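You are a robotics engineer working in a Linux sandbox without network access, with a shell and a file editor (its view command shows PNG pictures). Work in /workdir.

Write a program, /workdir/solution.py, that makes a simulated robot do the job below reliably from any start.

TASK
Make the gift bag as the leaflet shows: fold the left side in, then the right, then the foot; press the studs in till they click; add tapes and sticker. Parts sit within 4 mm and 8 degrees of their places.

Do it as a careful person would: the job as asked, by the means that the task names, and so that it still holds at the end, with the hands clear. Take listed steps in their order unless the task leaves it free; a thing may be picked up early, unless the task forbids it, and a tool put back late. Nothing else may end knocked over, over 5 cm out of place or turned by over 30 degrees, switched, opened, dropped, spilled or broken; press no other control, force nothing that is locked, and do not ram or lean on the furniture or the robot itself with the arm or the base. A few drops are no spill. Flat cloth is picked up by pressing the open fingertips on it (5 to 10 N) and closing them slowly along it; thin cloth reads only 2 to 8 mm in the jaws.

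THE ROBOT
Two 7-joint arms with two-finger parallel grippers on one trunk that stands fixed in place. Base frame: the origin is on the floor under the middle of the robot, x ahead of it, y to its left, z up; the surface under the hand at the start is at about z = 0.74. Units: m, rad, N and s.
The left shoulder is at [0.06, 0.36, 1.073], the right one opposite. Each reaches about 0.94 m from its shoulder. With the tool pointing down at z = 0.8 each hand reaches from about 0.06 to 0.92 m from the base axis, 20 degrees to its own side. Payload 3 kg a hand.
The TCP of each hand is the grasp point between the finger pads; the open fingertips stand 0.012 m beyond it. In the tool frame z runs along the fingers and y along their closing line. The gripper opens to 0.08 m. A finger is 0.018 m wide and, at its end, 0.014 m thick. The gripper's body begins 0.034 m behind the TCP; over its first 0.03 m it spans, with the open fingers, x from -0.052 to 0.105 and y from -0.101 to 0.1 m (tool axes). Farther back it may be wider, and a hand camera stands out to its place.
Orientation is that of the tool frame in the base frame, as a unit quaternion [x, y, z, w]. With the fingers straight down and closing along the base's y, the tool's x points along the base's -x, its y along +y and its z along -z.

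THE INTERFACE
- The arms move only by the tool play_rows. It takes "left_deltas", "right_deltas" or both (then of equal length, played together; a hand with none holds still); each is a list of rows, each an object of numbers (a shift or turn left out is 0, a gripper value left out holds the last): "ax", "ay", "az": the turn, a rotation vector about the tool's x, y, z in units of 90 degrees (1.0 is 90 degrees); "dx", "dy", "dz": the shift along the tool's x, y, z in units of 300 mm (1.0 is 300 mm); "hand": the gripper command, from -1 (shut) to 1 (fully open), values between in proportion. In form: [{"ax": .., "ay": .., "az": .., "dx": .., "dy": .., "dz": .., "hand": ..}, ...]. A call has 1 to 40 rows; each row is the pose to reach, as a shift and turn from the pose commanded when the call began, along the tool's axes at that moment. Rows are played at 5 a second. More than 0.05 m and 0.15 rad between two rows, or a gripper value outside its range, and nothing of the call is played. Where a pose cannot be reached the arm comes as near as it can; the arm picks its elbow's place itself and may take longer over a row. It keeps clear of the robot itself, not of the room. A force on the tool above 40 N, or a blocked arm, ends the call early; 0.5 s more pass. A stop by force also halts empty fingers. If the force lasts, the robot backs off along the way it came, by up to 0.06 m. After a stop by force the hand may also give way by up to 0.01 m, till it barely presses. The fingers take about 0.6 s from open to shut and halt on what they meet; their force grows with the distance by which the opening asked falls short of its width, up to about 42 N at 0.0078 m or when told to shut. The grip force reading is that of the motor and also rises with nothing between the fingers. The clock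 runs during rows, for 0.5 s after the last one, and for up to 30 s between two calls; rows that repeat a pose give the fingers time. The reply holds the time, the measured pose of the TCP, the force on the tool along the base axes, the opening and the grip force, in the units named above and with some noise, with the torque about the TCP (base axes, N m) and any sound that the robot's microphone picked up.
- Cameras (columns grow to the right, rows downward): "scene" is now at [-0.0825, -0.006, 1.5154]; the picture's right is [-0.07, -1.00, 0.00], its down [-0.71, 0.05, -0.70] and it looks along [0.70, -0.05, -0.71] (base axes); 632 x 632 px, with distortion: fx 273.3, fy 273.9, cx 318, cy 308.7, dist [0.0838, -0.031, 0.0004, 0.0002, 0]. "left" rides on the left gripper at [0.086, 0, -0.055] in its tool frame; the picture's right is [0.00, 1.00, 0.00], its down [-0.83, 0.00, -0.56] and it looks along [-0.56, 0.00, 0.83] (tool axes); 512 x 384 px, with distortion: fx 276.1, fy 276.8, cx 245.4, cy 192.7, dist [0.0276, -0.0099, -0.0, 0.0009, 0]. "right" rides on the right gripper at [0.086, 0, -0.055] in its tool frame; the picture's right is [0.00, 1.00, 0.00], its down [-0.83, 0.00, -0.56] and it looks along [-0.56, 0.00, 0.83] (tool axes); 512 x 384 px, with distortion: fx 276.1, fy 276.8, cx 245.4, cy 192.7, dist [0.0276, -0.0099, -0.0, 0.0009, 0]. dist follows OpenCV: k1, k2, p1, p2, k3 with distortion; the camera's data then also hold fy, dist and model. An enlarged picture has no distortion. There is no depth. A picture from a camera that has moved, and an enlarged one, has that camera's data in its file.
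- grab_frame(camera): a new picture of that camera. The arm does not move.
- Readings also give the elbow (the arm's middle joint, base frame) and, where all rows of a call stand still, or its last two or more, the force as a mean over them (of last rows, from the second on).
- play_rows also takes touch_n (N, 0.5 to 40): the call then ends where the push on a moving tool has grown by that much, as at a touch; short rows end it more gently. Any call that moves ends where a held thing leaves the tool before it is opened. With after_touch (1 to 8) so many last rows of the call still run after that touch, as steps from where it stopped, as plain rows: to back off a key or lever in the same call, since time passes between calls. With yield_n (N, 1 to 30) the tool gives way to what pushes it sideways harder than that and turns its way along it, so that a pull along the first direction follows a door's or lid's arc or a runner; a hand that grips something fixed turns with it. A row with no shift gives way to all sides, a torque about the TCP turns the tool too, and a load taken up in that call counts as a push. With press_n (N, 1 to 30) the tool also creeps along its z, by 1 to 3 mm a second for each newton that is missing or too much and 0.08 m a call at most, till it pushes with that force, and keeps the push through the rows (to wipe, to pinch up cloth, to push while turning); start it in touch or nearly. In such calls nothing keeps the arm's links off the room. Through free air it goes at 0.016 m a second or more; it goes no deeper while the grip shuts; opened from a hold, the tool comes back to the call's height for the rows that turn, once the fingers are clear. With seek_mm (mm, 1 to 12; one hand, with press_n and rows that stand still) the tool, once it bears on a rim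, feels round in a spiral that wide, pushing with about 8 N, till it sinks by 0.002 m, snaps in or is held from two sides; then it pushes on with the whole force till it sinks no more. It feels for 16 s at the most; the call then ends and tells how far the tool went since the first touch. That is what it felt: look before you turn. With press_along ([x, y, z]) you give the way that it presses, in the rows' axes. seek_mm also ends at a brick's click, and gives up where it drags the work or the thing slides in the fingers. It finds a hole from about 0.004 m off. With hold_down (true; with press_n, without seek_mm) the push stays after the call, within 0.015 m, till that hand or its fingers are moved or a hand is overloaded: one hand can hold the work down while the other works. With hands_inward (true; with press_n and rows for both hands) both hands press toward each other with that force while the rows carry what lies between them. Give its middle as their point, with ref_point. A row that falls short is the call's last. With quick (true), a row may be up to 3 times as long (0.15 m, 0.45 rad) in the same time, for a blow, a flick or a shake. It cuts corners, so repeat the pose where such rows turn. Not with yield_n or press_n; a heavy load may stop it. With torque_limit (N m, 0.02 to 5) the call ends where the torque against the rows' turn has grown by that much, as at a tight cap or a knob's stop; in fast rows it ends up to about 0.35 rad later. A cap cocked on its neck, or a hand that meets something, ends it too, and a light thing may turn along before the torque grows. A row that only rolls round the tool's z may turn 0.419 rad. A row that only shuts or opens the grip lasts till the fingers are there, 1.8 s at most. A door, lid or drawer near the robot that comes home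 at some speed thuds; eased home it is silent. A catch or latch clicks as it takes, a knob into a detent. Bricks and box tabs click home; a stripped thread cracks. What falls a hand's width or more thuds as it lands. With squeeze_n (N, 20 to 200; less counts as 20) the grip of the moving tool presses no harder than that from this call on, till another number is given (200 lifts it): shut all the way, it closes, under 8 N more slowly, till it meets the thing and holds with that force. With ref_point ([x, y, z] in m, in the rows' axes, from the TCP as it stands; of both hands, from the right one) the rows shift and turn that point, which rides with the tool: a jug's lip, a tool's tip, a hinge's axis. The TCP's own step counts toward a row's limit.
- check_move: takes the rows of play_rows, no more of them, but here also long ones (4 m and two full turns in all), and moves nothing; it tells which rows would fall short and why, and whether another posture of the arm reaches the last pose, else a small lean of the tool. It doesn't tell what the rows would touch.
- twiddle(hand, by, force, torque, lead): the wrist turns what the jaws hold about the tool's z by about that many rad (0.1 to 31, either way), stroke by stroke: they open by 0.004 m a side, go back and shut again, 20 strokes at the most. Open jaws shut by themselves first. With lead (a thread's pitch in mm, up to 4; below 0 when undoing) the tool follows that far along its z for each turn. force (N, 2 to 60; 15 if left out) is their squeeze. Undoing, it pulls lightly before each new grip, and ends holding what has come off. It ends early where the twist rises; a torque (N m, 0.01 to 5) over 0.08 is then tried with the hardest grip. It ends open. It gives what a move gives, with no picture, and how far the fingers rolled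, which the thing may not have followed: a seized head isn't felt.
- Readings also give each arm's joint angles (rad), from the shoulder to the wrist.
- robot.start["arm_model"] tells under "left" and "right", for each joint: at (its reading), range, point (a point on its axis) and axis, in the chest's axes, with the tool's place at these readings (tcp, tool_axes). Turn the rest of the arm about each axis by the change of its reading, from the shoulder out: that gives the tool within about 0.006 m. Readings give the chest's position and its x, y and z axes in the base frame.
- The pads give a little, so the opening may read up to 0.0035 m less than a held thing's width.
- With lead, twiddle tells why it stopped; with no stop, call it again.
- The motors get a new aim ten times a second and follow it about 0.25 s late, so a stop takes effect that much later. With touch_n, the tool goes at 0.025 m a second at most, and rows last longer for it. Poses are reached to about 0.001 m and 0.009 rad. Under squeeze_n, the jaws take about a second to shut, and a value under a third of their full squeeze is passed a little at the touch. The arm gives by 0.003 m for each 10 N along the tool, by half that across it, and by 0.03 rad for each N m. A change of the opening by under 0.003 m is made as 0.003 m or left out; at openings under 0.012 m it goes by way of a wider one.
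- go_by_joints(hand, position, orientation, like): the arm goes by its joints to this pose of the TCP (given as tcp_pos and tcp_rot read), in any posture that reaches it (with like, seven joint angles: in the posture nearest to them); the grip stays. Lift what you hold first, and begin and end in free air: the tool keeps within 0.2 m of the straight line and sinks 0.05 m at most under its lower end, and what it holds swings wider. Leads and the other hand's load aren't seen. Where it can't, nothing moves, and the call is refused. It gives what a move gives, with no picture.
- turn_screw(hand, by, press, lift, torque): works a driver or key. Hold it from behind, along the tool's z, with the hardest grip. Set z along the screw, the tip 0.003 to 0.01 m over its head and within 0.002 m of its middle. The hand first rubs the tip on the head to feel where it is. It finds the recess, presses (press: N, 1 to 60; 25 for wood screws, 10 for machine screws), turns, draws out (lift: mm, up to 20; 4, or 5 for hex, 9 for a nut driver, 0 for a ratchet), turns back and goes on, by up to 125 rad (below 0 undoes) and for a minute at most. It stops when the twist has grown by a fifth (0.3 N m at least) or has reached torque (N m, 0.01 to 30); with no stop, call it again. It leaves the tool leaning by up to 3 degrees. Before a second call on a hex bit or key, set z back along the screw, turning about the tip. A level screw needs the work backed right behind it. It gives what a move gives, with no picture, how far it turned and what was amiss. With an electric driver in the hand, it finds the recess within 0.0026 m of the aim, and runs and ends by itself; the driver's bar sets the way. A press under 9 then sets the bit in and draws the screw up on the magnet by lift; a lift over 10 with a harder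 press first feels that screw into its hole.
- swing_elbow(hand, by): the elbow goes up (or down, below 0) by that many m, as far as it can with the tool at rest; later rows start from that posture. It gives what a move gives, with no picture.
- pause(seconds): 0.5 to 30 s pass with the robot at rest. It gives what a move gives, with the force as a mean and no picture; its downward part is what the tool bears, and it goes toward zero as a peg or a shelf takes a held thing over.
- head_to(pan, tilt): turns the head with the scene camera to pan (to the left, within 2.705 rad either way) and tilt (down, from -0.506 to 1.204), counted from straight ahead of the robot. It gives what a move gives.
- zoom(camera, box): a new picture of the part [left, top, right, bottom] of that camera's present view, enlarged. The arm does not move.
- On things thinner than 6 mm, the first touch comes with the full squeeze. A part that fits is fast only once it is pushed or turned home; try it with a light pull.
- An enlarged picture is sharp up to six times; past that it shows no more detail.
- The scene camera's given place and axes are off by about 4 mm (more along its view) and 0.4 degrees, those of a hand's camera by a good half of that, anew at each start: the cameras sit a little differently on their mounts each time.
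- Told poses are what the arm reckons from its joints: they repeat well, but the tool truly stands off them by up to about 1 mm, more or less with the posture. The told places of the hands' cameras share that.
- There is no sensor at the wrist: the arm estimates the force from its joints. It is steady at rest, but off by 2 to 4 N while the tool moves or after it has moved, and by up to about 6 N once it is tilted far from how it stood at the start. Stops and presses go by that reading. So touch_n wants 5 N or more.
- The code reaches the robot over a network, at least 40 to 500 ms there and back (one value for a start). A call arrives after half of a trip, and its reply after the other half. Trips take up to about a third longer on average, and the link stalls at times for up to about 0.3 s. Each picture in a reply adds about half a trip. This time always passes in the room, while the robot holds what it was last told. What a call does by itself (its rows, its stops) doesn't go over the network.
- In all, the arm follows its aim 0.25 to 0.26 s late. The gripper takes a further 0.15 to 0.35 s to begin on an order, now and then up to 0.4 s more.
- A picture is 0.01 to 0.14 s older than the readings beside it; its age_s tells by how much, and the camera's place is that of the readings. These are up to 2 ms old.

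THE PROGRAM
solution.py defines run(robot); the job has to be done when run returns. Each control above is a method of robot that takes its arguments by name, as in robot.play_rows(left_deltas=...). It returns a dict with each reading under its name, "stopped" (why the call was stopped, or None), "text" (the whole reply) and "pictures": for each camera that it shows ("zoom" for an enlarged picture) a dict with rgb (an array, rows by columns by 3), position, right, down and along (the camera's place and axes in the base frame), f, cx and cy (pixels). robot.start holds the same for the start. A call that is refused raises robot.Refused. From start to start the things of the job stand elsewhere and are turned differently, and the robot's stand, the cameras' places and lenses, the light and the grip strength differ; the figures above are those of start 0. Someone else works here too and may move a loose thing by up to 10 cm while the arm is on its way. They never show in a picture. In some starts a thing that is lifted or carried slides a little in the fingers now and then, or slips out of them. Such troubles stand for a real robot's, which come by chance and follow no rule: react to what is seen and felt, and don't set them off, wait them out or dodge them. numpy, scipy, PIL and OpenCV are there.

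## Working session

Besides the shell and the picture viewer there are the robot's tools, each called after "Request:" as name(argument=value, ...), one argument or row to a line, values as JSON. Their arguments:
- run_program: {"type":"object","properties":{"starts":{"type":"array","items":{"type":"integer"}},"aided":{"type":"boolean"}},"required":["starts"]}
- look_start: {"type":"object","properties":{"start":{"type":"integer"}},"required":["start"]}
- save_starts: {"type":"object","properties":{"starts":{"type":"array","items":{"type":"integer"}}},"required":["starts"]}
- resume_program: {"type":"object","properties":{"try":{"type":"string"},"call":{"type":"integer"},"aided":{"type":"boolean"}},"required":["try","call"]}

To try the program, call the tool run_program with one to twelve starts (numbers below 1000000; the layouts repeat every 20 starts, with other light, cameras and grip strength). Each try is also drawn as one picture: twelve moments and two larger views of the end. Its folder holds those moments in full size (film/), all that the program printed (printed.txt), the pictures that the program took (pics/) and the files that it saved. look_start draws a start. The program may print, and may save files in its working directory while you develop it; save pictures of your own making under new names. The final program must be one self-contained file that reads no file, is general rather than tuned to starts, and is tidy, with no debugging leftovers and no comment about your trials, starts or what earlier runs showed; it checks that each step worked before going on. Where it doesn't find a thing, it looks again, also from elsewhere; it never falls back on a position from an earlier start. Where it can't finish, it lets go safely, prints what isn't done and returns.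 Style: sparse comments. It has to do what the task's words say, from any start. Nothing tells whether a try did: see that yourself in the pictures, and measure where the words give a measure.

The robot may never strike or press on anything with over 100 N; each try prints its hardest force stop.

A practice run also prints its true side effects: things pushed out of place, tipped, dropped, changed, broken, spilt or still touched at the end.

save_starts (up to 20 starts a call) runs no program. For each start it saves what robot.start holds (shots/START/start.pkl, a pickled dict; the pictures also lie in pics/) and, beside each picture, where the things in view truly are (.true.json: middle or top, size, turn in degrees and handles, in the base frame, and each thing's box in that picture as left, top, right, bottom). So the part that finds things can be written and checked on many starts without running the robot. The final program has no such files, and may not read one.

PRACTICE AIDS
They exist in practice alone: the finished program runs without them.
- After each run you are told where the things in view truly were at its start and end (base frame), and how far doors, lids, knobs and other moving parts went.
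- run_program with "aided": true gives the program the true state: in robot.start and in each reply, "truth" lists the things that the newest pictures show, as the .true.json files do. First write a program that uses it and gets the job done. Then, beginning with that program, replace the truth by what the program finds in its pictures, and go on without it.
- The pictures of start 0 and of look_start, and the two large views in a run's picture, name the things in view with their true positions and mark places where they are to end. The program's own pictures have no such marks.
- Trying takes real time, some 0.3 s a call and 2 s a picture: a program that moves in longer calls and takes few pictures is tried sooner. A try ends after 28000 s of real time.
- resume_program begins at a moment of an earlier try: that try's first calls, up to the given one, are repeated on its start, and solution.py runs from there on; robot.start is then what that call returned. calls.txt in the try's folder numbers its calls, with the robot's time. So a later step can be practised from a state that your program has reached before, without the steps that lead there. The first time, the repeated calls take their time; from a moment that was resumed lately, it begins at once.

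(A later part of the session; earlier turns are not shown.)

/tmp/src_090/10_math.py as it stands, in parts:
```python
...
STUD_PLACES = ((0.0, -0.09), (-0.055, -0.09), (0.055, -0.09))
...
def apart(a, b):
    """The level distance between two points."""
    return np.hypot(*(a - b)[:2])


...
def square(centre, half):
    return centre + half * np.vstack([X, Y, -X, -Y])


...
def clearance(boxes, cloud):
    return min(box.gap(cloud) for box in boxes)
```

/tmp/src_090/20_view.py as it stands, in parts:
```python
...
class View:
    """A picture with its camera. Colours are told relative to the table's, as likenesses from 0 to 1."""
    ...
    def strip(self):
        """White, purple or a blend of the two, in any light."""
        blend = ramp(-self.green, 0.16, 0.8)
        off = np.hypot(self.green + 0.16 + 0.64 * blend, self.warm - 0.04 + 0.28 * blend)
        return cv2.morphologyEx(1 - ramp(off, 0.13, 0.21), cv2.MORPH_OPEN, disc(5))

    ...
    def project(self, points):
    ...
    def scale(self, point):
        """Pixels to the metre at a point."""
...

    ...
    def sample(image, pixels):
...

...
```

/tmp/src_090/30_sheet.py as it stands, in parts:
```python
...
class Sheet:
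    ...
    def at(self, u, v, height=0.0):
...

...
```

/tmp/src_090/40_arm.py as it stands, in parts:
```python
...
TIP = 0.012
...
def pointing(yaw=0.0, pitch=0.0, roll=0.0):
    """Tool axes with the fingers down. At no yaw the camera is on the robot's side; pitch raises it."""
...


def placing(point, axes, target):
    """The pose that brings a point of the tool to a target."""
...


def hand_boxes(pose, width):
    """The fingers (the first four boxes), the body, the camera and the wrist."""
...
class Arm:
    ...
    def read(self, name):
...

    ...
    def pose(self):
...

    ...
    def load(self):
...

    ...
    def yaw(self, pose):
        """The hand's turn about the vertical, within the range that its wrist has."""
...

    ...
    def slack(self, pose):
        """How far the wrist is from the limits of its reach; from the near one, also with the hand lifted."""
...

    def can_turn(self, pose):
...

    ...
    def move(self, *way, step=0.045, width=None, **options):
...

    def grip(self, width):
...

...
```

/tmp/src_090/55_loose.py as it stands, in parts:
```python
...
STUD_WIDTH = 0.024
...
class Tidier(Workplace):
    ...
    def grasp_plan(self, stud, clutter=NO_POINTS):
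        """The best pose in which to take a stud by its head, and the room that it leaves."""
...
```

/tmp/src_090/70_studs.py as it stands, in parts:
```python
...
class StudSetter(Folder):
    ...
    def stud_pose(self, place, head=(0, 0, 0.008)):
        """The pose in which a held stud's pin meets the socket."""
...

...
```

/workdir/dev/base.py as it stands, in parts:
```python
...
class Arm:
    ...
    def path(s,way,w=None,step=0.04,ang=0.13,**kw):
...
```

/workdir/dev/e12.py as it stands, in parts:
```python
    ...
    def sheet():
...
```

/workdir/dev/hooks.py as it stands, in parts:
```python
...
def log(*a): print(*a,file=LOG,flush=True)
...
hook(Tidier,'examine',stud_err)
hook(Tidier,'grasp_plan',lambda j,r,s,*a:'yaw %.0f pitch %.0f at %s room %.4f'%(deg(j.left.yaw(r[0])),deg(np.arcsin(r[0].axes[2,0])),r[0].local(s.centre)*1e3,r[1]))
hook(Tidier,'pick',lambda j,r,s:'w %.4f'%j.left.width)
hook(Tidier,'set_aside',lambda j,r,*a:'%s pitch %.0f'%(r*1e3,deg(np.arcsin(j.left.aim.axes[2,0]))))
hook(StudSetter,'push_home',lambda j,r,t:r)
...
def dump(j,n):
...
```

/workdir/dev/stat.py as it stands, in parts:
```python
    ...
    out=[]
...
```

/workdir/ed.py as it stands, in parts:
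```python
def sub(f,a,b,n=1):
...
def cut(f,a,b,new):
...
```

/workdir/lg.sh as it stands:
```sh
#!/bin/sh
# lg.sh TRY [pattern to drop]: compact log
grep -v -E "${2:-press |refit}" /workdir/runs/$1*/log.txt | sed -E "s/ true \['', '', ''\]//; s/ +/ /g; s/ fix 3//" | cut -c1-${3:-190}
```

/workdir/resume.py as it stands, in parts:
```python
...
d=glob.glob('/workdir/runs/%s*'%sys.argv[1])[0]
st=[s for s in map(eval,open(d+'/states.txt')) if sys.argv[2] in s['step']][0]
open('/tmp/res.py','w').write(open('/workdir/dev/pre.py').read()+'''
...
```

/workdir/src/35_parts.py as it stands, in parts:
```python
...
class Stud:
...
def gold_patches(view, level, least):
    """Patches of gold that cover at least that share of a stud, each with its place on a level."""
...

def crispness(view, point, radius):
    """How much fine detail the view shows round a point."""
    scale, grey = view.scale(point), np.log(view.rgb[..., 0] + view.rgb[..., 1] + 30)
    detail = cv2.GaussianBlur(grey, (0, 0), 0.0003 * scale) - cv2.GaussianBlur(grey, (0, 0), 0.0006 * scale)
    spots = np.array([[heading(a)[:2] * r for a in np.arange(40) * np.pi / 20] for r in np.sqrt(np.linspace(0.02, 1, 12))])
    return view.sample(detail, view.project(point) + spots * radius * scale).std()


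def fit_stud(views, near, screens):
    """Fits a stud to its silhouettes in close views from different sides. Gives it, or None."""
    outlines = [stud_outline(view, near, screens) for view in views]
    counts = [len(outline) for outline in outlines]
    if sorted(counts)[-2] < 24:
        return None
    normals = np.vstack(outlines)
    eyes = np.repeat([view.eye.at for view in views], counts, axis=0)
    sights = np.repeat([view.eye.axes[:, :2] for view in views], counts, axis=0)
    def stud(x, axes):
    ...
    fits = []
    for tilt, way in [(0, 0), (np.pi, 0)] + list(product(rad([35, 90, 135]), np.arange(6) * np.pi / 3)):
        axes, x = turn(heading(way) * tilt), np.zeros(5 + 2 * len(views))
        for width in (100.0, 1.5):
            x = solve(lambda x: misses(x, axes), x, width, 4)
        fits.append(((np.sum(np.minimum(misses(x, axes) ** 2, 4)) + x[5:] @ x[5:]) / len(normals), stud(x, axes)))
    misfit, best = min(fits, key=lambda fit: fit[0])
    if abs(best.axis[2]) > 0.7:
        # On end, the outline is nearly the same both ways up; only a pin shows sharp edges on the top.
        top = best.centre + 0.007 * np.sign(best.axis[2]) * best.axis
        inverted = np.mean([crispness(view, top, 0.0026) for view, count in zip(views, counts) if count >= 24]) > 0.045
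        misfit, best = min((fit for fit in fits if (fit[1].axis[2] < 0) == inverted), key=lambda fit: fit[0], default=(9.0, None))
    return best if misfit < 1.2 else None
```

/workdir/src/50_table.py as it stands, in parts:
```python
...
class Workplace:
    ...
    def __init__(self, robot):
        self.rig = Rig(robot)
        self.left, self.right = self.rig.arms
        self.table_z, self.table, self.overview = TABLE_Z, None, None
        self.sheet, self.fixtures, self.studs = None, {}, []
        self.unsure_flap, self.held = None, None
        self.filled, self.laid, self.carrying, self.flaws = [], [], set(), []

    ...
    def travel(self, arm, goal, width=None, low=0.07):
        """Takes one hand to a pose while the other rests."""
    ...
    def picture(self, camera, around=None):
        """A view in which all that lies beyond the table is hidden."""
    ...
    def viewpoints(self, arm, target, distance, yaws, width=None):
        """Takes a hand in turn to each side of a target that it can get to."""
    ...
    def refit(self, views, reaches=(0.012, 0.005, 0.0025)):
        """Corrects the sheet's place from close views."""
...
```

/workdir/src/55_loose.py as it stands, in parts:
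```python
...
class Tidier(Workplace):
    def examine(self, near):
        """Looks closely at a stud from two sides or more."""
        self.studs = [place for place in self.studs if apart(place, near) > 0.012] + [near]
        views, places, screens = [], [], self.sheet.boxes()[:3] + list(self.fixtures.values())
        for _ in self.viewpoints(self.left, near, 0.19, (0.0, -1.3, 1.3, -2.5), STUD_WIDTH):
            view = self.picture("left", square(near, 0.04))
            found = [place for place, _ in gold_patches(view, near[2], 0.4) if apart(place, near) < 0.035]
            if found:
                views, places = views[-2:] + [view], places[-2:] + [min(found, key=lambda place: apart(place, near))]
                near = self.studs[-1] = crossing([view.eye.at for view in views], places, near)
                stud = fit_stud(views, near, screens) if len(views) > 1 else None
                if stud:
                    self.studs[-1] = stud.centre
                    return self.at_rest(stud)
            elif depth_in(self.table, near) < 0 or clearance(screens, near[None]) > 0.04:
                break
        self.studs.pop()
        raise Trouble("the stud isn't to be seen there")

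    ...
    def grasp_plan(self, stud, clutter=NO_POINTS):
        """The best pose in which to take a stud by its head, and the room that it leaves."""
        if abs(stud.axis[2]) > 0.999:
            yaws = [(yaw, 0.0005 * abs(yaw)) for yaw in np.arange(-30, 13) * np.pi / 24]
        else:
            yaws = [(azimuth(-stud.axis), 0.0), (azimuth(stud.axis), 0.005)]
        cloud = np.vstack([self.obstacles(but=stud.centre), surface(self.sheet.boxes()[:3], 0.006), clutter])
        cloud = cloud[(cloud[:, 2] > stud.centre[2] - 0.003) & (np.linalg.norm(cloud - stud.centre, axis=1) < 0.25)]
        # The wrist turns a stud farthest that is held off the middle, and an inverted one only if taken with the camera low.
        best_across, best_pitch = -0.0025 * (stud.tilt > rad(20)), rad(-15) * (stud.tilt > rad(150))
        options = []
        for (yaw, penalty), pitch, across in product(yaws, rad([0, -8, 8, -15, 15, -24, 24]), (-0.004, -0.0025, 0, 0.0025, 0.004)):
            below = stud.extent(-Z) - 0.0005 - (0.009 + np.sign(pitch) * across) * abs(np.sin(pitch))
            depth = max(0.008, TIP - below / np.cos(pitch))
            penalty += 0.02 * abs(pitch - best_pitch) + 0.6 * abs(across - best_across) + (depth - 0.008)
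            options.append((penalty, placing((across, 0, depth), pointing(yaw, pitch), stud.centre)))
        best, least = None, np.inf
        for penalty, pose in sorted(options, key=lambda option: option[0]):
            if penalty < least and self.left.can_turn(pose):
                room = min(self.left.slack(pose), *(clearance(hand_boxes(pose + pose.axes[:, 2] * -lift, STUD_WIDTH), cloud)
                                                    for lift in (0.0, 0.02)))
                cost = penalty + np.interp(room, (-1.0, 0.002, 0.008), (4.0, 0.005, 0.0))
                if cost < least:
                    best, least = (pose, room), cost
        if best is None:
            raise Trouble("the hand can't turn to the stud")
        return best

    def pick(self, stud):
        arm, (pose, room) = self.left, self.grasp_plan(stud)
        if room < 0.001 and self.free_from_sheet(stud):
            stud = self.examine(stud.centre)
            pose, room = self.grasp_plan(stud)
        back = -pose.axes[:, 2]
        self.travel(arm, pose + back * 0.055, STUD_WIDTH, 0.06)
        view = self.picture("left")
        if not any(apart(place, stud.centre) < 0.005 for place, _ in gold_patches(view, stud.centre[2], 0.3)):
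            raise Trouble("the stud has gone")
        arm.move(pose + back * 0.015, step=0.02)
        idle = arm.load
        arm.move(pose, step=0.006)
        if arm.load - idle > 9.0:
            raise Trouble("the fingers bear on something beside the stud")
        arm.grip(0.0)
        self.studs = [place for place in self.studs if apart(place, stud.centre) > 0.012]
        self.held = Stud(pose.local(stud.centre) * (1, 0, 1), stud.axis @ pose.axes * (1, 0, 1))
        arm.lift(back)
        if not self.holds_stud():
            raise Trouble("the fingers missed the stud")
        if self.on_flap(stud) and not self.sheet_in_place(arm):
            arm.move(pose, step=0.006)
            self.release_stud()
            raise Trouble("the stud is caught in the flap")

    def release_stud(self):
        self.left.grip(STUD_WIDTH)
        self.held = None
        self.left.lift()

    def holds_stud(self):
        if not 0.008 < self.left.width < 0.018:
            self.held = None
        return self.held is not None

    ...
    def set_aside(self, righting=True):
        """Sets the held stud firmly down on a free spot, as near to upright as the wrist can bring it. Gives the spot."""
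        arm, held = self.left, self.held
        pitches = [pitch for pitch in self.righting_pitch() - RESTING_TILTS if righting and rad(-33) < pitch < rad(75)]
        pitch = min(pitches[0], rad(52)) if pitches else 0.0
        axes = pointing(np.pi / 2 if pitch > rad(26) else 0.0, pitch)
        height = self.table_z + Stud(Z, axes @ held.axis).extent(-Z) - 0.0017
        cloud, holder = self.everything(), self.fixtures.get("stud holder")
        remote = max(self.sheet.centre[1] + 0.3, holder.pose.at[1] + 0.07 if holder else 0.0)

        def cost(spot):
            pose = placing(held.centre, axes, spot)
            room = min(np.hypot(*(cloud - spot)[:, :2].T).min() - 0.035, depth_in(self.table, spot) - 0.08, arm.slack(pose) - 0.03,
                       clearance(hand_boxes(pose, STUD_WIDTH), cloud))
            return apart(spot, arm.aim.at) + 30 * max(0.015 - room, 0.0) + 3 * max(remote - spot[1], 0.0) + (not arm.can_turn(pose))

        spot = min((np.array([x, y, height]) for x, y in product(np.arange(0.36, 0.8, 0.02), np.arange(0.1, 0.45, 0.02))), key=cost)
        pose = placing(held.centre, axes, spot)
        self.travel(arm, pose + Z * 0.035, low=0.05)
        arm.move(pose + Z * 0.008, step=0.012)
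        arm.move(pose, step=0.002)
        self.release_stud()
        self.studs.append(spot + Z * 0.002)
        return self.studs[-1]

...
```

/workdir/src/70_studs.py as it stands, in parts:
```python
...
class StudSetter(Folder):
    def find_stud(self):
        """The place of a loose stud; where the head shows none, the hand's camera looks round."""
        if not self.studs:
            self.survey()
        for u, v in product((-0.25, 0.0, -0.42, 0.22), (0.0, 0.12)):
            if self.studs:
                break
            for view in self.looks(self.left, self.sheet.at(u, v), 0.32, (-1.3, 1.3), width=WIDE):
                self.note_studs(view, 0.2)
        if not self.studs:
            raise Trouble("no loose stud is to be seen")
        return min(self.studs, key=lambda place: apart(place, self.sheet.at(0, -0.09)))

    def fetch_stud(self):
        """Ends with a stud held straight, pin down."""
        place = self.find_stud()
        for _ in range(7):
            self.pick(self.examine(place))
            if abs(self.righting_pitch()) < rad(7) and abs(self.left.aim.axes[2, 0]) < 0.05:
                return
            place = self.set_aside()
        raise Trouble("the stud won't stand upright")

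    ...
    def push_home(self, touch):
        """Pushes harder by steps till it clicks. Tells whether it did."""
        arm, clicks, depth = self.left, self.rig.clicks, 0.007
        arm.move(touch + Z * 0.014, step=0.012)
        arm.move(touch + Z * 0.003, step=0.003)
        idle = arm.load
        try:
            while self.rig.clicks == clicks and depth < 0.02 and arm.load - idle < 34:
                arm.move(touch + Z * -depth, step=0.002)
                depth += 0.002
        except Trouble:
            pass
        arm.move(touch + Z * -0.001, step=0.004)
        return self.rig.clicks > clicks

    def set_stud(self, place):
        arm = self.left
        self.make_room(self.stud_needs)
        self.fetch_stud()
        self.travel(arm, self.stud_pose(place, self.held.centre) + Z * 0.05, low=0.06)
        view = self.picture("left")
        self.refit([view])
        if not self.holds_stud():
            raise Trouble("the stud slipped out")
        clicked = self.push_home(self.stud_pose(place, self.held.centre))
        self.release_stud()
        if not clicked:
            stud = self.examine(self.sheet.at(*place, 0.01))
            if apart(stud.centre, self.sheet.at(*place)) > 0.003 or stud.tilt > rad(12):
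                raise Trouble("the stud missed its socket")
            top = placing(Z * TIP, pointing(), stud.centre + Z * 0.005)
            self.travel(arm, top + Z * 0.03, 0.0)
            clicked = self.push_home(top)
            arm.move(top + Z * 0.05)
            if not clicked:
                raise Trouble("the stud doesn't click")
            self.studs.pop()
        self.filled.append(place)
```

```bash
cd /workdir && d=$(ls -d runs/* | tail -1); echo $d; grep -E "^B|!" $d/log.txt
```

```text
runs/095_start53
B t00_ (0, 0) 0.4,-0.2/0 -1N | 1.2,5.8/0 | 1.2,4.8/0 | 0.4,-0.2/0
B t10_ (0, 0) -0.6,0.8/0 0N | 0.8,4.8/0 | 0.8,4.8/0 | -0.6,0.8/0
B t01_ (1.5, 0) -0.1,-0.2/0 0N | 1.5,5.8/0 | 1.5,5.8/0 | -0.1,-0.2/0
B t11_ (1.5, 0) -0.6,0.8/0 0N | 1.6,5.8/0 | 1.6,5.8/0 | -0.6,0.8/0
B t02_ (-1.5, 0) -0.1,-0.2/0 -0N | 0.7,4.8/0 | 0.7,4.8/0 | -0.1,-0.2/0
B t12_ (-1.5, 0) -0.6,0.8/0 2N | 0.8,3.8/0 | 0.8,4.8/0 | -0.6,0.8/0
B t03_ (0, 1.5) -0.6,-0.2/0 0N | 1.6,5.8/0 | 1.6,5.8/0 | -0.6,-0.2/0
B t13_ (0, 1.5) -0.3,0.8/0 -0N | 1.1,5.8/0 | 1.1,5.8/0 | -0.3,0.8/0
B t04_ (0, -1.5) -1.0,-0.2/0 0N | 0.4,4.8/0 | 0.4,4.8/0 | -1.0,-0.2/0
B t14_ (0, -1.5) -0.3,0.8/0 1N | 1.1,4.8/0 | 1.1,4.8/0 | -0.3,0.8/0
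B t05_ (2.5, 0) -0.4,-0.2/0 1N | 2.4,5.8/0 | 1.8,5.8/0 | -0.4,-0.2/0
B t15_ (2.5, 0) -0.1,0.8/0 0N | 1.3,5.8/0 | 1.3,5.8/0 | -0.1,0.8/0
```

```bash
cd /workdir && ./lg.sh 090_start66 | awk '$1>=205 && $1<=275' | cut -c1-170; python3 pic.py 090_start66 222 | tail -12; cat pic.py
```

```text
 206 312 push_home True
 208 314 >attempt setting stud 3
 208 314 free_shift [0. 0. 0.] cost 0.000 room 0.027
 212 320 examine at [593.4 282.6 749.2] tilt 0 az 0 err [ 0.4 -0.4 0.2] true tilt 0
 212 320 grasp_plan yaw 0 pitch 0 at [0. 0. 8.] room 0.0209
 214 323 >recover 
 218 333 survey S(0.496 0.020 -89) err [2.1 0.1 0.2] -0.0 ang [180. 180. 165.] studs [[658, 316]]
 218 333 free_shift [0. 0. 0.] cost 0.000 room 0.027
 222 340 examine at [661.8 317.8 749.2] tilt 0 az 0 err [-0.2 -0.2 0.2] true tilt 180
 222 340 grasp_plan yaw 0 pitch 0 at [0. 0. 8.] room 0.0455
 228 348 pick w 0.0124
 237 360 push_home False
 243 368 examine at [405.6 -37.7 752.7] tilt 180 az -91 err [-0.4 0.3 2.7] true tilt 180
 243 368 >recover 
 245 371 survey S(0.496 0.020 -89) err [ 2.3 -0.1 0.2] 0.0 ang [180. 180. 165.] studs [[406, -38]]
 249 380 examine at [405.3 -37.7 753.2] tilt 180 az 3 err [-0.7 0.3 3.2] true tilt 180
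 249 380 grasp_plan yaw 0 pitch -15 at [-4. 0. 10.8] room 0.0017
 255 388 pick w 0.0122
 260 399 set_aside [400. 320. 748.] pitch 52
 264 404 survey S(0.496 0.020 -89) err [ 2.2 -0.1 0.2] 0.0 ang [180. 180. 165.] studs [[396, 323]]
 264 404 free_shift [0. 0. 0.] cost 0.000 room 0.027
 268 411 examine at [398.7 323.3 747.3] tilt 92 az -85 err [ 0.5 -0.7 0.4] true tilt 92
 268 411 grasp_plan yaw 95 pitch 0 at [-2.5 -0. 8. ] room 0.0331
 274 422 pick w 0.0124
132 135
['000_left', '000_right', '000_scene', '003_scene', '004_zoom', '005_zoom', '006_zoom', '009_left', '011_left', '014_left', '018_right', '020_right', '023_right', '025_zoom', '026_zoom', '030_zoom', '032_zoom', '035_left', '049_zoom', '050_zoom', '059_zoom', '060_zoom', '062_zoom', '065_zoom', '067_left', '081_zoom', '082_zoom', '085_right', '094_zoom', '095_zoom', '098_right', '099_left', '107_left', '123_zoom', '124_zoom', '125_zoom', '126_zoom', '129_right', '140_zoom', '141_zoom', '143_left', '144_right', '151_right', '168_zoom', '169_zoom', '170_zoom', '171_zoom', '174_right', '175_left', '181_left', '195_zoom', '196_zoom', '198_left', '200_left', '202_zoom', '205_zoom', '207_left', '214_left', '225_zoom', '228_zoom', '230_left', '236_left', '246_zoom', '248_zoom', '250_left', '255_zoom', '257_zoom', '259_zoom', '261_left', '268_left', '280_zoom', '282_zoom', '284_zoom', '286_zoom', '288_zoom', '290_left', '303_zoom', '304_zoom', '307_zoom', '309_zoom', '311_left', '323_zoom', '325_zoom', '327_left', '339_zoom', '341_zoom', '343_left', '351_left', '362_zoom', '364_right', '372_right', '374_right', '376_right', '378_zoom', '379_right', '381_zoom', '382_right', '384_right', '386_right', '390_right', '392_right', '395_right', '397_right', '402_zoom', '404_right', '412_right', '414_right', '416_right', '418_zoom',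 '419_right', '421_zoom', '422_right', '424_zoom', '425_right', '427_right', '429_right', '434_right', '437_right', '439_right', '441_right', '447_zoom', '450_right', '458_right', '460_right', '462_right', '464_zoom', '465_right', '467_zoom', '468_right', '470_right', '472_right', '478_right', '481_right', '483_right', '485_right']
[3, 4, 5, 6, 8, 10, 12, 15, 17, 19, 21, 22, 24, 26, 28, 39, 40, 46, 47, 49, 51, 53, 64, 65, 67, 75, 76, 78, 79, 86, 100, 101, 102, 103, 105, 114, 115, 117, 118, 124, 139, 140, 141, 142, 144, 145, 151, 163, 164, 166, 168, 170, 172, 174, 180, 191, 193, 195, 201, 210, 212, 214, 218, 220, 222, 224, 230, 241, 243, 245, 247, 249, 251, 263, 264, 266, 268, 270, 281, 283, 285, 296, 298, 300, 307, 318, 320, 327, 329, 331, 333, 334, 336, 337, 339, 341, 345, 347, 349, 351, 356, 358, 365, 367, 369, 371, 372, 374, 375, 377, 378, 380, 382, 387, 389, 391, 393, 399, 402, 409, 411, 413, 415, 416, 418, 419, 421, 423, 429, 431, 433, 435]
# pic.py TRY call... : file names of the pictures taken by these calls (next picture at or after the call)
import sys,glob,re
def pics(t):
    d=glob.glob('/workdir/runs/%s*'%t)[0]
    calls=[l.split() for l in open(d+'/calls.txt') if l[0].isdigit()]
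    shots=[int(c[0]) for c in calls if c[-1] in('grab_frame','zoom')]
    return d,shots
if __name__=='__main__':
    d,shots=pics(sys.argv[1]); fs=sorted(glob.glob(d+'/pics/*.png'))
    print(len(shots),len(fs)); print([f.split('/')[-1][:-4] for f in fs[-int(sys.argv[2]):]]); print(shots[-int(sys.argv[2]):])
```

```bash
cd /workdir && P=runs/090_start66/pics; python3 mont.py /tmp/m.png 3 400 $P/246_zoom.png $P/248_zoom.png $P/250_left.png $P/257_zoom.png $P/259_zoom.png $P/261_left.png $P/268_left.png $P/280_zoom.png $P/282_zoom.png; ls dev; cat src/20_view.py | sed -n 1,75p
```

```text
allt.py
base.py
bench.py
close.py
crease.py
cycles.py
e1.py
e10.py
e11.py
e12.py
e13.py
e14.py
e15.py
e16.py
e2.py
e3.py
e4.py
e5.py
e6.py
e7.py
e8.py
e9.py
hang.py
hangs.py
hooks.py
laytest.py
nudge.py
pf.py
pre.py
putcyc.py
stat.py
trace.py
trace2.py
verb.py


# ---------------------------------------------------------------- pictures

def chroma(rgb):
    """Greenness and warmth; neither changes in a shadow."""
    r, g, b = np.moveaxis(np.log(rgb + 5.0), -1, 0)
    return np.stack([g - (r + b) / 2, (r - b) / 2], -1)


class View:
    """A picture with its camera. Colours are told relative to the table's, as likenesses from 0 to 1."""

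    def __init__(self, picture, camera, mount, tint=None):
        self.camera = camera
        self.rgb = np.asarray(picture["rgb"], np.float32)
        self.told = Pose(picture["position"], np.c_[picture["right"], picture["down"], picture["along"]])
        self.focal = np.array([picture["f"], picture.get("fy", picture["f"])])
        self.centre = np.array([picture["cx"], picture["cy"]]) - 0.5
        self.dist = np.asarray(picture.get("dist", np.zeros(5)), float)
        self.set_mount(mount)
        smooth = cv2.GaussianBlur(self.rgb, (0, 0), 0.7)
        colour, value = chroma(smooth), smooth.max(-1)
        self.tint, level = self._table_colour(colour[::3, ::3], value[::3, ::3], tint)
        self.green, self.warm = np.moveaxis(colour - self.tint, -1, 0).astype(np.float32)
        self.light = (value / level).astype(np.float32)
        self.hidden = np.zeros(value.shape, bool)

    @staticmethod
    def _table_colour(colour, value, tint):
        colour, value = colour[value > 40], value[value > 40]
        if tint is None:
            greenish = colour[(colour[:, 0] > 0.13) & (colour[:, 0] < 0.32) & (np.abs(colour[:, 1]) < 0.3)]
            tint = np.median(greenish, axis=0) if len(greenish) else np.array([0.2, 0.0])
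        for _ in range(3):
            near = np.linalg.norm(colour - tint, axis=1) < 0.05
            if near.sum() <= 0.03 * len(near):
                return tint, 0.6 * np.percentile(value, 80) if len(value) else 100.0
            tint = np.median(colour[near], axis=0)
        return tint, np.median(value[near])

    @cached_property
    def foreign(self):
        return ramp(np.hypot(np.minimum(self.green, 0.6 * self.green), 1.2 * self.warm), 0.06, 0.13)

    @cached_property
    def paper(self):
        return self.foreign * ramp(self.light, 0.3, 0.5)

    @cached_property
    def vivid(self):
        vivid = self.paper * ramp(np.hypot(self.green + 0.16, self.warm - 0.03), 0.15, 0.25)
        return cv2.morphologyEx(vivid, cv2.MORPH_CLOSE, disc(3))

    @cached_property
    def white(self):
        return np.maximum(self.foreign - self.vivid, 0) * ramp(self.light, 0.6, 0.9)

    @cached_property
    def purple(self):
        return ramp(-self.green, 0.25, 0.4) * ramp(0.1 * -self.green - self.warm, 0.0, 0.08)

    @cached_property
    def strip(self):
        """White, purple or a blend of the two, in any light."""
        blend = ramp(-self.green, 0.16, 0.8)
        off = np.hypot(self.green + 0.16 + 0.64 * blend, self.warm - 0.04 + 0.28 * blend)
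        return cv2.morphologyEx(1 - ramp(off, 0.13, 0.21), cv2.MORPH_OPEN, disc(5))

    @cached_property
    def wood(self):
        return ramp(self.warm, 0.12, 0.2) * ramp(0.2 - np.abs(self.green + 0.04), 0.0, 0.06)

    @cached_property
    def gold(self):
```

View /tmp/m.png

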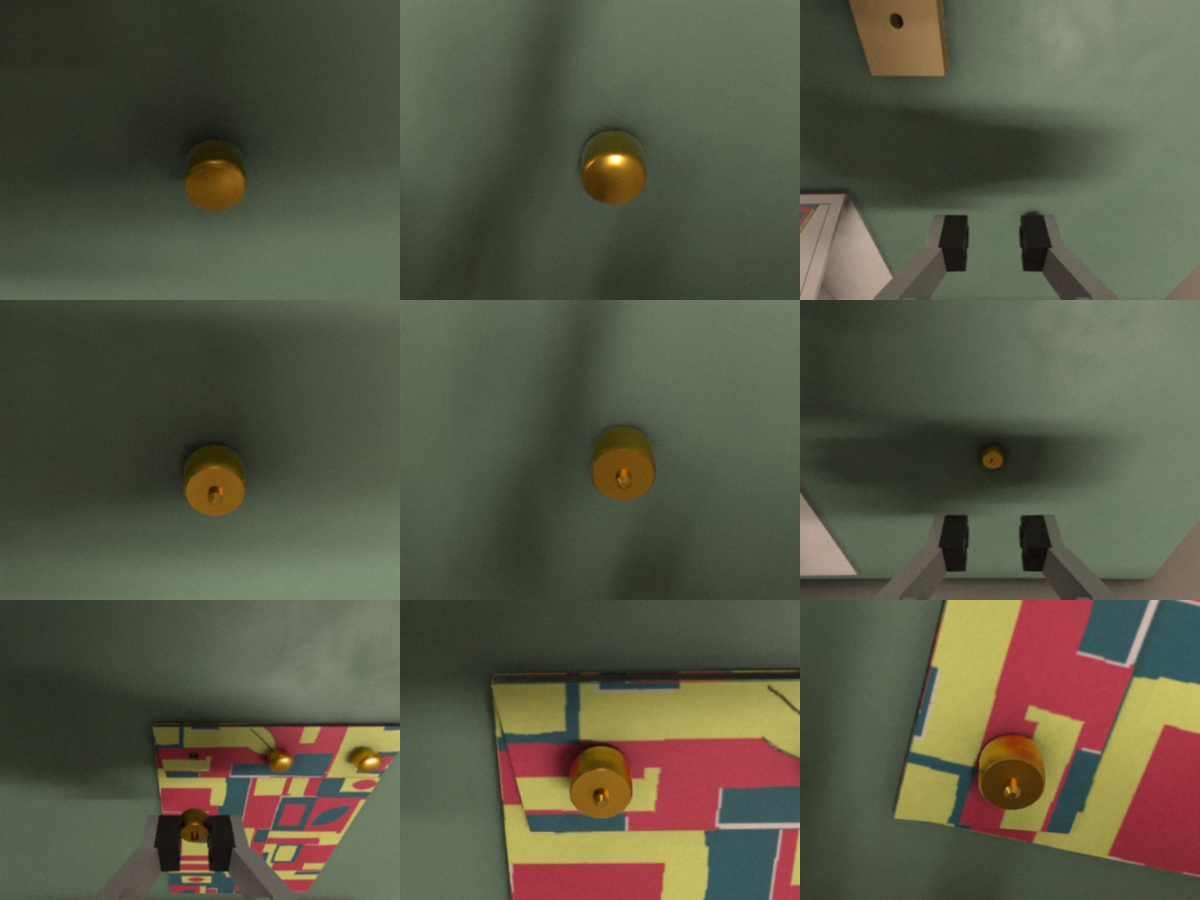

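```bash
cd /workdir && cat > /tmp/ud.py <<'EOF'
import glob,re,json,pickle,os
src=''.join(open(f).read() for f in sorted(glob.glob('/workdir/src/*.py'))); exec(src)
from PIL import Image
D=[]
for d in sorted(glob.glob('/workdir/runs/*')):
    if not os.path.exists(d+'/log.txt') or not os.path.exists(d+'/calls.txt'): continue
    L=[l for l in open(d+'/log.txt') if ' examine at' in l and re.search(r'true tilt (0|1|2|179|180)$',l.strip())]
    if not L: continue
    fs=sorted(glob.glob(d+'/pics/*_zoom.png'))
    js=[(f,json.load(open(f[:-4]+'.json'))) for f in fs]
    seen=set()
    for l in L:
        m=re.search(r'at \[(.*?)\] tilt (\d+).*err \[(.*?)\] true tilt (\d+)',l)
        c=np.array(m[1].split(),float)/1e3; inv=int(m[4])>90
        if np.abs(np.array(m[3].split(),float)[:2]).max()>3: continue
        for f,j in js:
            if f in seen: continue
            p=np.array(j['position']); a=np.array(j['along'])
            dist=np.linalg.norm(c-p)
            if 0.15<dist<0.26 and np.linalg.norm(np.cross(a,c-p))<0.03 and j['f']>500:
                pic=dict(j,rgb=np.array(Image.open(f).convert('RGB'))); v=View(pic,'left',np.zeros(6))
                g=[q for q in gold_patches(v,c[2],0.4) if apart(q[0],c)<0.004]
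                if not g: continue
                px=g[0][1].mean(0); s=v.scale(c); top=v.project(c+0.007*Z)-v.project(c)+px
                M=np.array([[10000/s,0,100-top.ravel()[0]*10000/s],[0,10000/s,100-top.ravel()[1]*10000/s]])
                D.append((f,inv,cv2.warpAffine(v.rgb,M,(200,200)).astype(np.uint8),s)); seen.add(f)
pickle.dump(D,open('/tmp/ud.pkl','wb')); print(len(D),sum(d[1] for d in D))
EOF
python3 /tmp/ud.py
cat > /tmp/ud2.py <<'EOF'
import pickle,cv2,numpy as np
D=pickle.load(open('/tmp/ud.pkl','rb'))
yy,xx=np.indices((200,200)); r=np.hypot(yy-100,xx-100)/10
def feats(im):
    g=np.log(im[...,0].astype(np.float32)+im[...,1]+30)
    det=cv2.GaussianBlur(g,(0,0),3)-cv2.GaussianBlur(g,(0,0),6)
    s=cv2.GaussianBlur(g,(0,0),2)
    bh=cv2.morphologyEx(s,cv2.MORPH_BLACKHAT,cv2.getStructuringElement(cv2.MORPH_ELLIPSE,(25,25)))
    return det[r<2.6].std(),bh[r<2.6].max(),-det[r<2.6].min(),bh[r<2.0].max()
F=np.array([feats(d[2]) for d in D]); inv=np.array([d[1] for d in D])
np.set_printoptions(precision=3,suppress=True)
for k in range(F.shape[1]): print(k,'up',np.percentile(F[~inv,k],[50,90,97,99,100]),'inv',np.percentile(F[inv,k],[0,5,10,25,50]))
k=1
o=[i for i in np.argsort(-F[:,k]) if not inv[i]][:16]+[i for i in np.argsort(F[:,k]) if inv[i]][:16]
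T=[cv2.putText(cv2.resize(D[i][2][...,::-1],(130,130)),'%.2f %.3f'%(F[i,k],F[i,0]),(2,12),0,.4,(255,255,255)) for i in o]
cv2.imwrite('/tmp/m.png',np.vstack([np.hstack(T[i:i+8]) for i in range(0,32,8)]))
EOF
python3 /tmp/ud2.py
```

```text
95 9
0 up [0.008 0.022 0.031 0.047 0.05 ] inv [0.058 0.06  0.062 0.068 0.082]
1 up [0.081 0.118 0.137 0.164 0.216] inv [0.24  0.243 0.247 0.267 0.429]
2 up [0.036 0.072 0.096 0.129 0.146] inv [0.159 0.159 0.159 0.161 0.209]
3 up [0.046 0.102 0.127 0.164 0.216] inv [0.222 0.229 0.236 0.248 0.429]Traceback (most recent call last):
  File "/tmp/ud2.py", line 16, in <module>
    cv2.imwrite('/tmp/m.png',np.vstack([np.hstack(T[i:i+8]) for i in range(0,32,8)]))
                             ~~~~~~~~~^^^^^^^^^^^^^^^^^^^^^^^^^^^^^^^^^^^^^^^^^^^^^^
    return _nx.concatenate(arrs, 0, dtype=dtype, casting=casting)
           ~~~~~~~~~~~~~~~^^^^^^^^^^^^^^^^^^^^^^^^^^^^^^^^^^^^^^^
ValueError: all the input array dimensions except for the concatenation axis must match exactly, but along dimension 1, the array at index 0 has size 1040 and the array at index 3 has size 130
```

View /tmp/m.png

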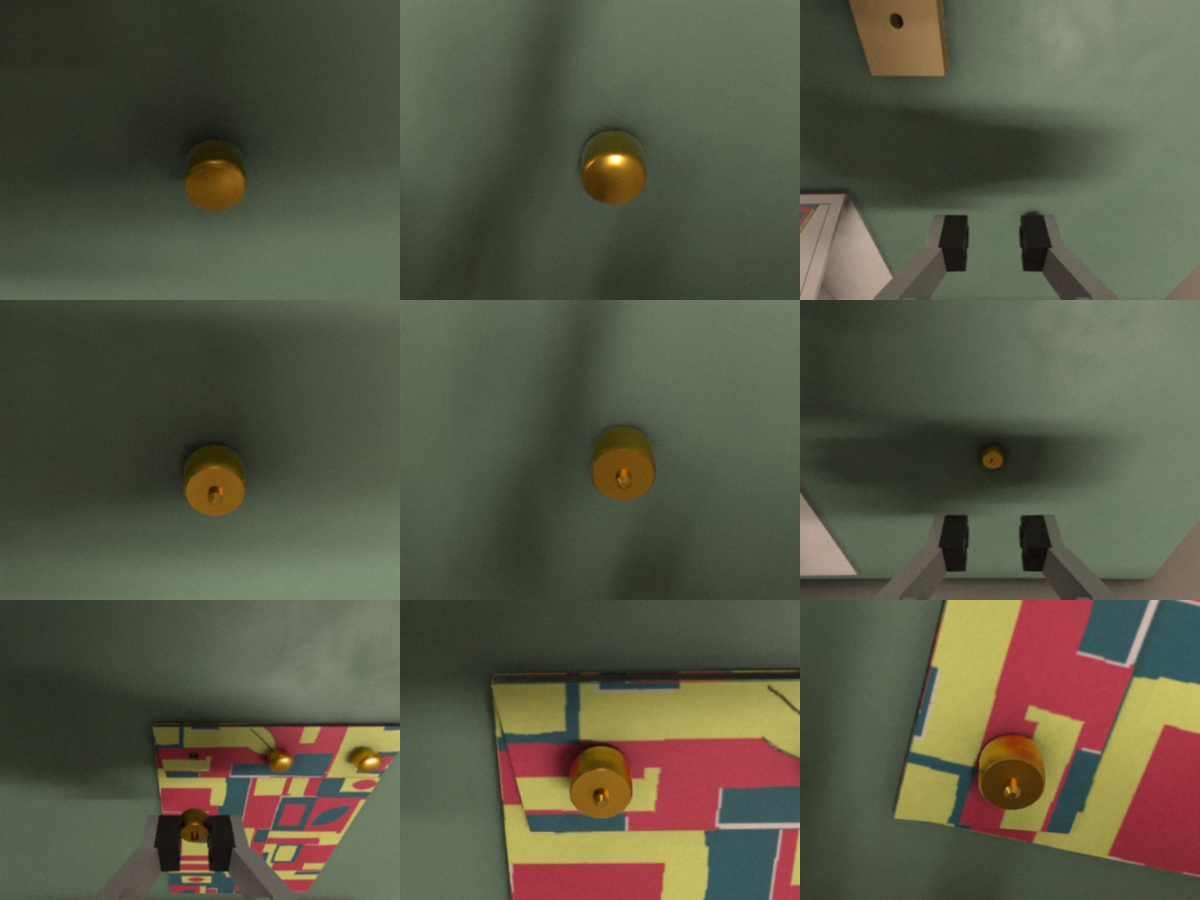

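```bash
cd /workdir && cat > /tmp/ud3.py <<'EOF'
import glob,re,json,pickle,os
src=''.join(open(f).read() for f in sorted(glob.glob('/workdir/src/*.py')))
src=src.replace("        misfit, best = min((fit for fit in fits if (fit[1].axis[2] < 0)","        print(best.centre,best.axis,[crispness(view, top, 0.0026) for view in views],inverted)\n        misfit, best = min((fit for fit in fits if (fit[1].axis[2] < 0)")
exec(src)
from PIL import Image
d='/workdir/runs/090_start66'; st=[eval(l) for l in open(d+'/states.txt')][-1]
vs=[View(dict(json.load(open(d+'/pics/%d_zoom.json'%n)),rgb=np.array(Image.open(d+'/pics/%d_zoom.png'%n).convert('RGB'))),'left',np.array(st['mounts']['left']),np.array(st['tints']['left'])) for n in (257,259)]
s=fit_stud(vs,np.array([.6618,.3178,.747]),[]); print(s.centre,s.axis)
import pickle
D=pickle.load(open('/tmp/ud.pkl','rb')); print([x[0][14:] for x in D if x[1]])
EOF
python3 /tmp/ud3.py
```

```text
[0.66179868 0.31775094 0.74910624] [0.01132135 0.00614147 0.99991705] [np.float32(0.03482801), np.float32(0.045966692)] False
[0.66179868 0.31775094 0.74910624] [0.01132135 0.00614147 0.99991705]
['082_start79/pics/032_zoom.png', '082_start79/pics/034_zoom.png', '082_start79/pics/284_zoom.png', '090_start66/pics/257_zoom.png', '090_start66/pics/259_zoom.png', '090_start66/pics/280_zoom.png', '090_start66/pics/282_zoom.png', '090_start66/pics/286_zoom.png', '090_start66/pics/288_zoom.png']
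```

```bash
cd /workdir && cat > /tmp/ud2.py <<'EOF'
import pickle,cv2,numpy as np
D=pickle.load(open('/tmp/ud.pkl','rb'))
yy,xx=np.indices((200,200))
def feats(im,dy):
    r=np.hypot(yy-100-dy,xx-100)/10
    g=np.log(im[...,0].astype(np.float32)+im[...,1]+30)
    det=cv2.GaussianBlur(g,(0,0),3)-cv2.GaussianBlur(g,(0,0),6)
    s=cv2.GaussianBlur(g,(0,0),2)
    bh=cv2.morphologyEx(s,cv2.MORPH_BLACKHAT,cv2.getStructuringElement(cv2.MORPH_ELLIPSE,(25,25)))
    gx=cv2.GaussianBlur(g,(0,0),3); d2=np.roll(gx,8,1)+np.roll(gx,-8,1)-2*gx
    return det[r<2.6].std(),bh[r<3].max(),d2[r<3].max()
inv=np.array([d[1] for d in D])
np.set_printoptions(precision=3,suppress=True)
for dy in (-20,-10,0,10):
  F=np.array([feats(d[2],dy) for d in D])
  for k in range(F.shape[1]): print(dy,k,'up',np.percentile(F[~inv,k],[50,90,97,100]),'inv',np.sort(F[inv,k])[:5])
k=0;F=np.array([feats(d[2],-10) for d in D])
o=[i for i in np.argsort(-F[:,k]) if not inv[i]][:7]+[i for i in np.argsort(F[:,k]) if inv[i]][:9]
T=[cv2.putText(cv2.resize(D[i][2][...,::-1],(130,130)),'%.2f %.2f %.2f'%tuple(F[i]),(2,12),0,.4,(255,255,255)) for i in o]
cv2.imwrite('/tmp/m.png',np.vstack([np.hstack(T[i:i+8]) for i in range(0,16,8)]))
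EOF
python3 /tmp/ud2.py; grep -h "examine.*true tilt 1[78]" runs/08*/log.txt | cut -c1-120
```

```text
-20 0 up [0.007 0.012 0.015 0.09 ] inv [0.06  0.07  0.071 0.076 0.078]
-20 1 up [0.038 0.085 0.118 0.154] inv [0.24  0.248 0.267 0.429 0.495]
-20 2 up [0.067 0.102 0.179 0.226] inv [0.544 0.569 0.623 0.626 0.648]
-10 0 up [0.006 0.011 0.017 0.088] inv [0.062 0.07  0.073 0.082 0.082]
-10 1 up [0.068 0.116 0.136 0.216] inv [0.24  0.248 0.267 0.429 0.495]
-10 2 up [0.062 0.104 0.146 0.226] inv [0.544 0.569 0.623 0.626 0.648]
0 0 up [0.008 0.022 0.031 0.05 ] inv [0.058 0.063 0.068 0.068 0.082]
0 1 up [0.09  0.129 0.144 0.216] inv [0.24  0.248 0.267 0.429 0.495]
0 2 up [0.067 0.133 0.171 0.215] inv [0.544 0.569 0.623 0.626 0.648]
10 0 up [0.014 0.029 0.047 0.053] inv [0.031 0.031 0.032 0.05  0.062]
10 1 up [0.097 0.135 0.162 0.245] inv [0.222 0.24  0.248 0.267 0.429]
10 2 up [0.083 0.148 0.217 0.271] inv [0.508 0.567 0.623 0.624 0.648]
  28    49  examine at [ 520.9 -114.4  746. ] tilt 180 az -96 err [-0.1 -0.4  0. ] true tilt 180
 246   423  examine at [518.7 260.3 745. ] tilt 180 az -175 err [-0.3  0.3  0. ] true tilt 180
```

View /tmp/m.png

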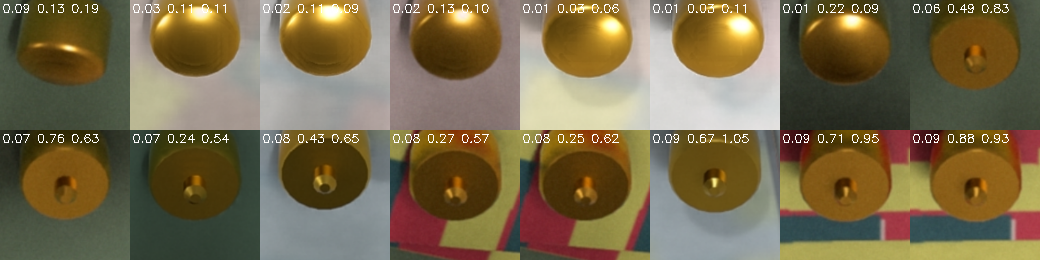

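```bash
cd /workdir && cat > /tmp/e.py <<'EOF'
from ed import *
cut('35_parts.py','def crispness','def fit_stud','''def streak(view, point):
    """The depth of the darkest thin upright line near a point."""
    scale = view.scale(point)
    grey = cv2.GaussianBlur(np.log(view.rgb[..., 0] + view.rgb[..., 1] + 30), (0, 0), 0.0003 * scale)
    spots = np.array([spot for spot in product(np.linspace(-0.003, 0.003, 31), repeat=2) if np.hypot(*spot) < 0.003])
    left, middle, right = (view.sample(grey, view.project(point) + (spots + (side, 0)) * scale) for side in (-0.0008, 0, 0.0008))
    return np.max(left + right - 2 * middle)


''')
sub('35_parts.py','only a pin shows sharp edges on the top','only a pin shows dark edges on the top')
sub('35_parts.py','top = best.centre + 0.007 * np','top = best.centre + 0.005 * np')
sub('35_parts.py','np.mean([crispness(view, top, 0.0026) for view, count in zip(views, counts) if count >= 24]) > 0.045','np.mean([streak(view, top) for view, count in zip(views, counts) if count >= 24]) > 0.35')
sub('50_table.py','self.unsure_flap, self.held = None, None','self.unsure_flap, self.picker, self.held, self.sought = None, self.left, None, []')
f='55_loose.py'
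sub(f,'''from two sides or more."""
''','''from two sides or more, with the hand that is to take it."""
        above = placing(Z * TIP, pointing(), near)
        arm = self.picker = self.left if self.left.slack(above) > min(0.03, self.right.slack(above)) else self.right
''')
sub(f,'self.viewpoints(self.left, near, 0.19, (0.0, -1.3, 1.3, -2.5), STUD_WIDTH)','self.viewpoints(arm, near, 0.19, arm.sign * np.array([0.0, -1.3, 1.3, -2.5]), STUD_WIDTH)')
sub(f,'self.picture("left", square(near, 0.04))','self.picture(arm.side, square(near, 0.04))')
sub(f,'''        if abs(stud.axis[2]) > 0.999:
            yaws = [(yaw, 0.0005 * abs(yaw)) for yaw in np.arange(-30, 13) * np.pi / 24]''','''        arm = self.picker
        if abs(stud.axis[2]) > 0.999:
            yaws = [(yaw, 0.0005 * abs(yaw)) for yaw in arm.sign * np.arange(-30, 13) * np.pi / 24]''')
sub(f,'''self.left.can_turn(pose):
                room = min(self.left.slack(pose), *(clearance(hand_boxes(pose + pose.axes[:, 2] * -lift, STUD_WIDTH), cloud)
                                                    for lift in (0.0, 0.02)))''','''arm.can_turn(pose):
                boxes = hand_boxes(pose, STUD_WIDTH) + hand_boxes(pose + pose.axes[:, 2] * -0.02, STUD_WIDTH)
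                room = min(arm.slack(pose), clearance(boxes, cloud))''')
sub(f,'arm, (pose, room) = self.left, self.grasp_plan(stud)','pose, room = self.grasp_plan(stud)')
sub(f,'        back = -pose.axes[:, 2]\n','        arm, back = self.picker, -pose.axes[:, 2]\n')
sub(f,'view = self.picture("left")','view = self.picture(arm.side)')
sub(f,'''        self.left.grip(STUD_WIDTH)
        self.held = None
        self.left.lift()''','''        self.picker.grip(STUD_WIDTH)
        self.held = None
        self.picker.lift()''')
sub(f,'0.008 < self.left.width','0.008 < self.picker.width')
sub(f,'arm, held = self.left, self.held','arm, held = self.picker, self.held')
sub(f,'pointing(np.pi / 2 if pitch','pointing(arm.sign * np.pi / 2 if pitch')
f='70_studs.py'
sub(f,'''        return min(self.studs, key=lambda place: apart(place, self.sheet.at(0, -0.09)))
''','''        foot = self.sheet.at(*STUD_PLACES[0])
        self.sought.append(min(self.studs, key=lambda place: apart(place, foot) + sum(apart(place, old) < 0.02 for old in self.sought)))
        return self.sought[-1]
''')
sub(f,'abs(self.left.aim.axes[2, 0])','abs(self.picker.aim.axes[2, 0])')
sub(f,'arm, clicks, depth = self.left,','arm, clicks, depth = self.picker,')
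sub(f,'''        arm = self.left
        self.make_room''','''        self.make_room''')
sub(f,'''        self.travel(arm, self.stud_pose(place, self.held.centre) + Z * 0.05, low=0.06)
        view = self.picture("left")
        self.refit([view])''','''        self.travel(self.picker, self.stud_pose(place, self.held.centre) + Z * 0.05, low=0.06)
        self.refit([self.picture(self.picker.side)])''')
sub(f,'self.travel(arm, top + Z * 0.03, 0.0)','self.travel(self.picker, top + Z * 0.03, 0.0)')
sub(f,'            arm.move(top + Z * 0.05)','            self.picker.move(top + Z * 0.05)')
sub('/workdir/dev/hooks.py','j.left.yaw(r[0])','j.picker.yaw(r[0])')
sub('/workdir/dev/hooks.py',"'w %.4f'%j.left.width","'%s w %.4f'%(j.picker.side,j.picker.width)")
sub('/workdir/dev/hooks.py','j.left.aim.axes[2,0]','j.picker.aim.axes[2,0]')
EOF
./py.sh /tmp/e.py; sed -i 's/crispness(view, top, 0.0026)/streak(view, top)/' /tmp/ud3.py; python3 /tmp/ud3.py | head -2; ./build.sh dev/hooks.py dev/stat.py
```

```text
[0.66179868 0.31775094 0.74910624] [0.01132135 0.00614147 0.99991705] [np.float32(0.6358633), np.float32(0.8066931)] True
[0.66172434 0.31777153 0.74739908] [-0.01225192 -0.00783529 -0.99989424]
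1734 solution.py
```

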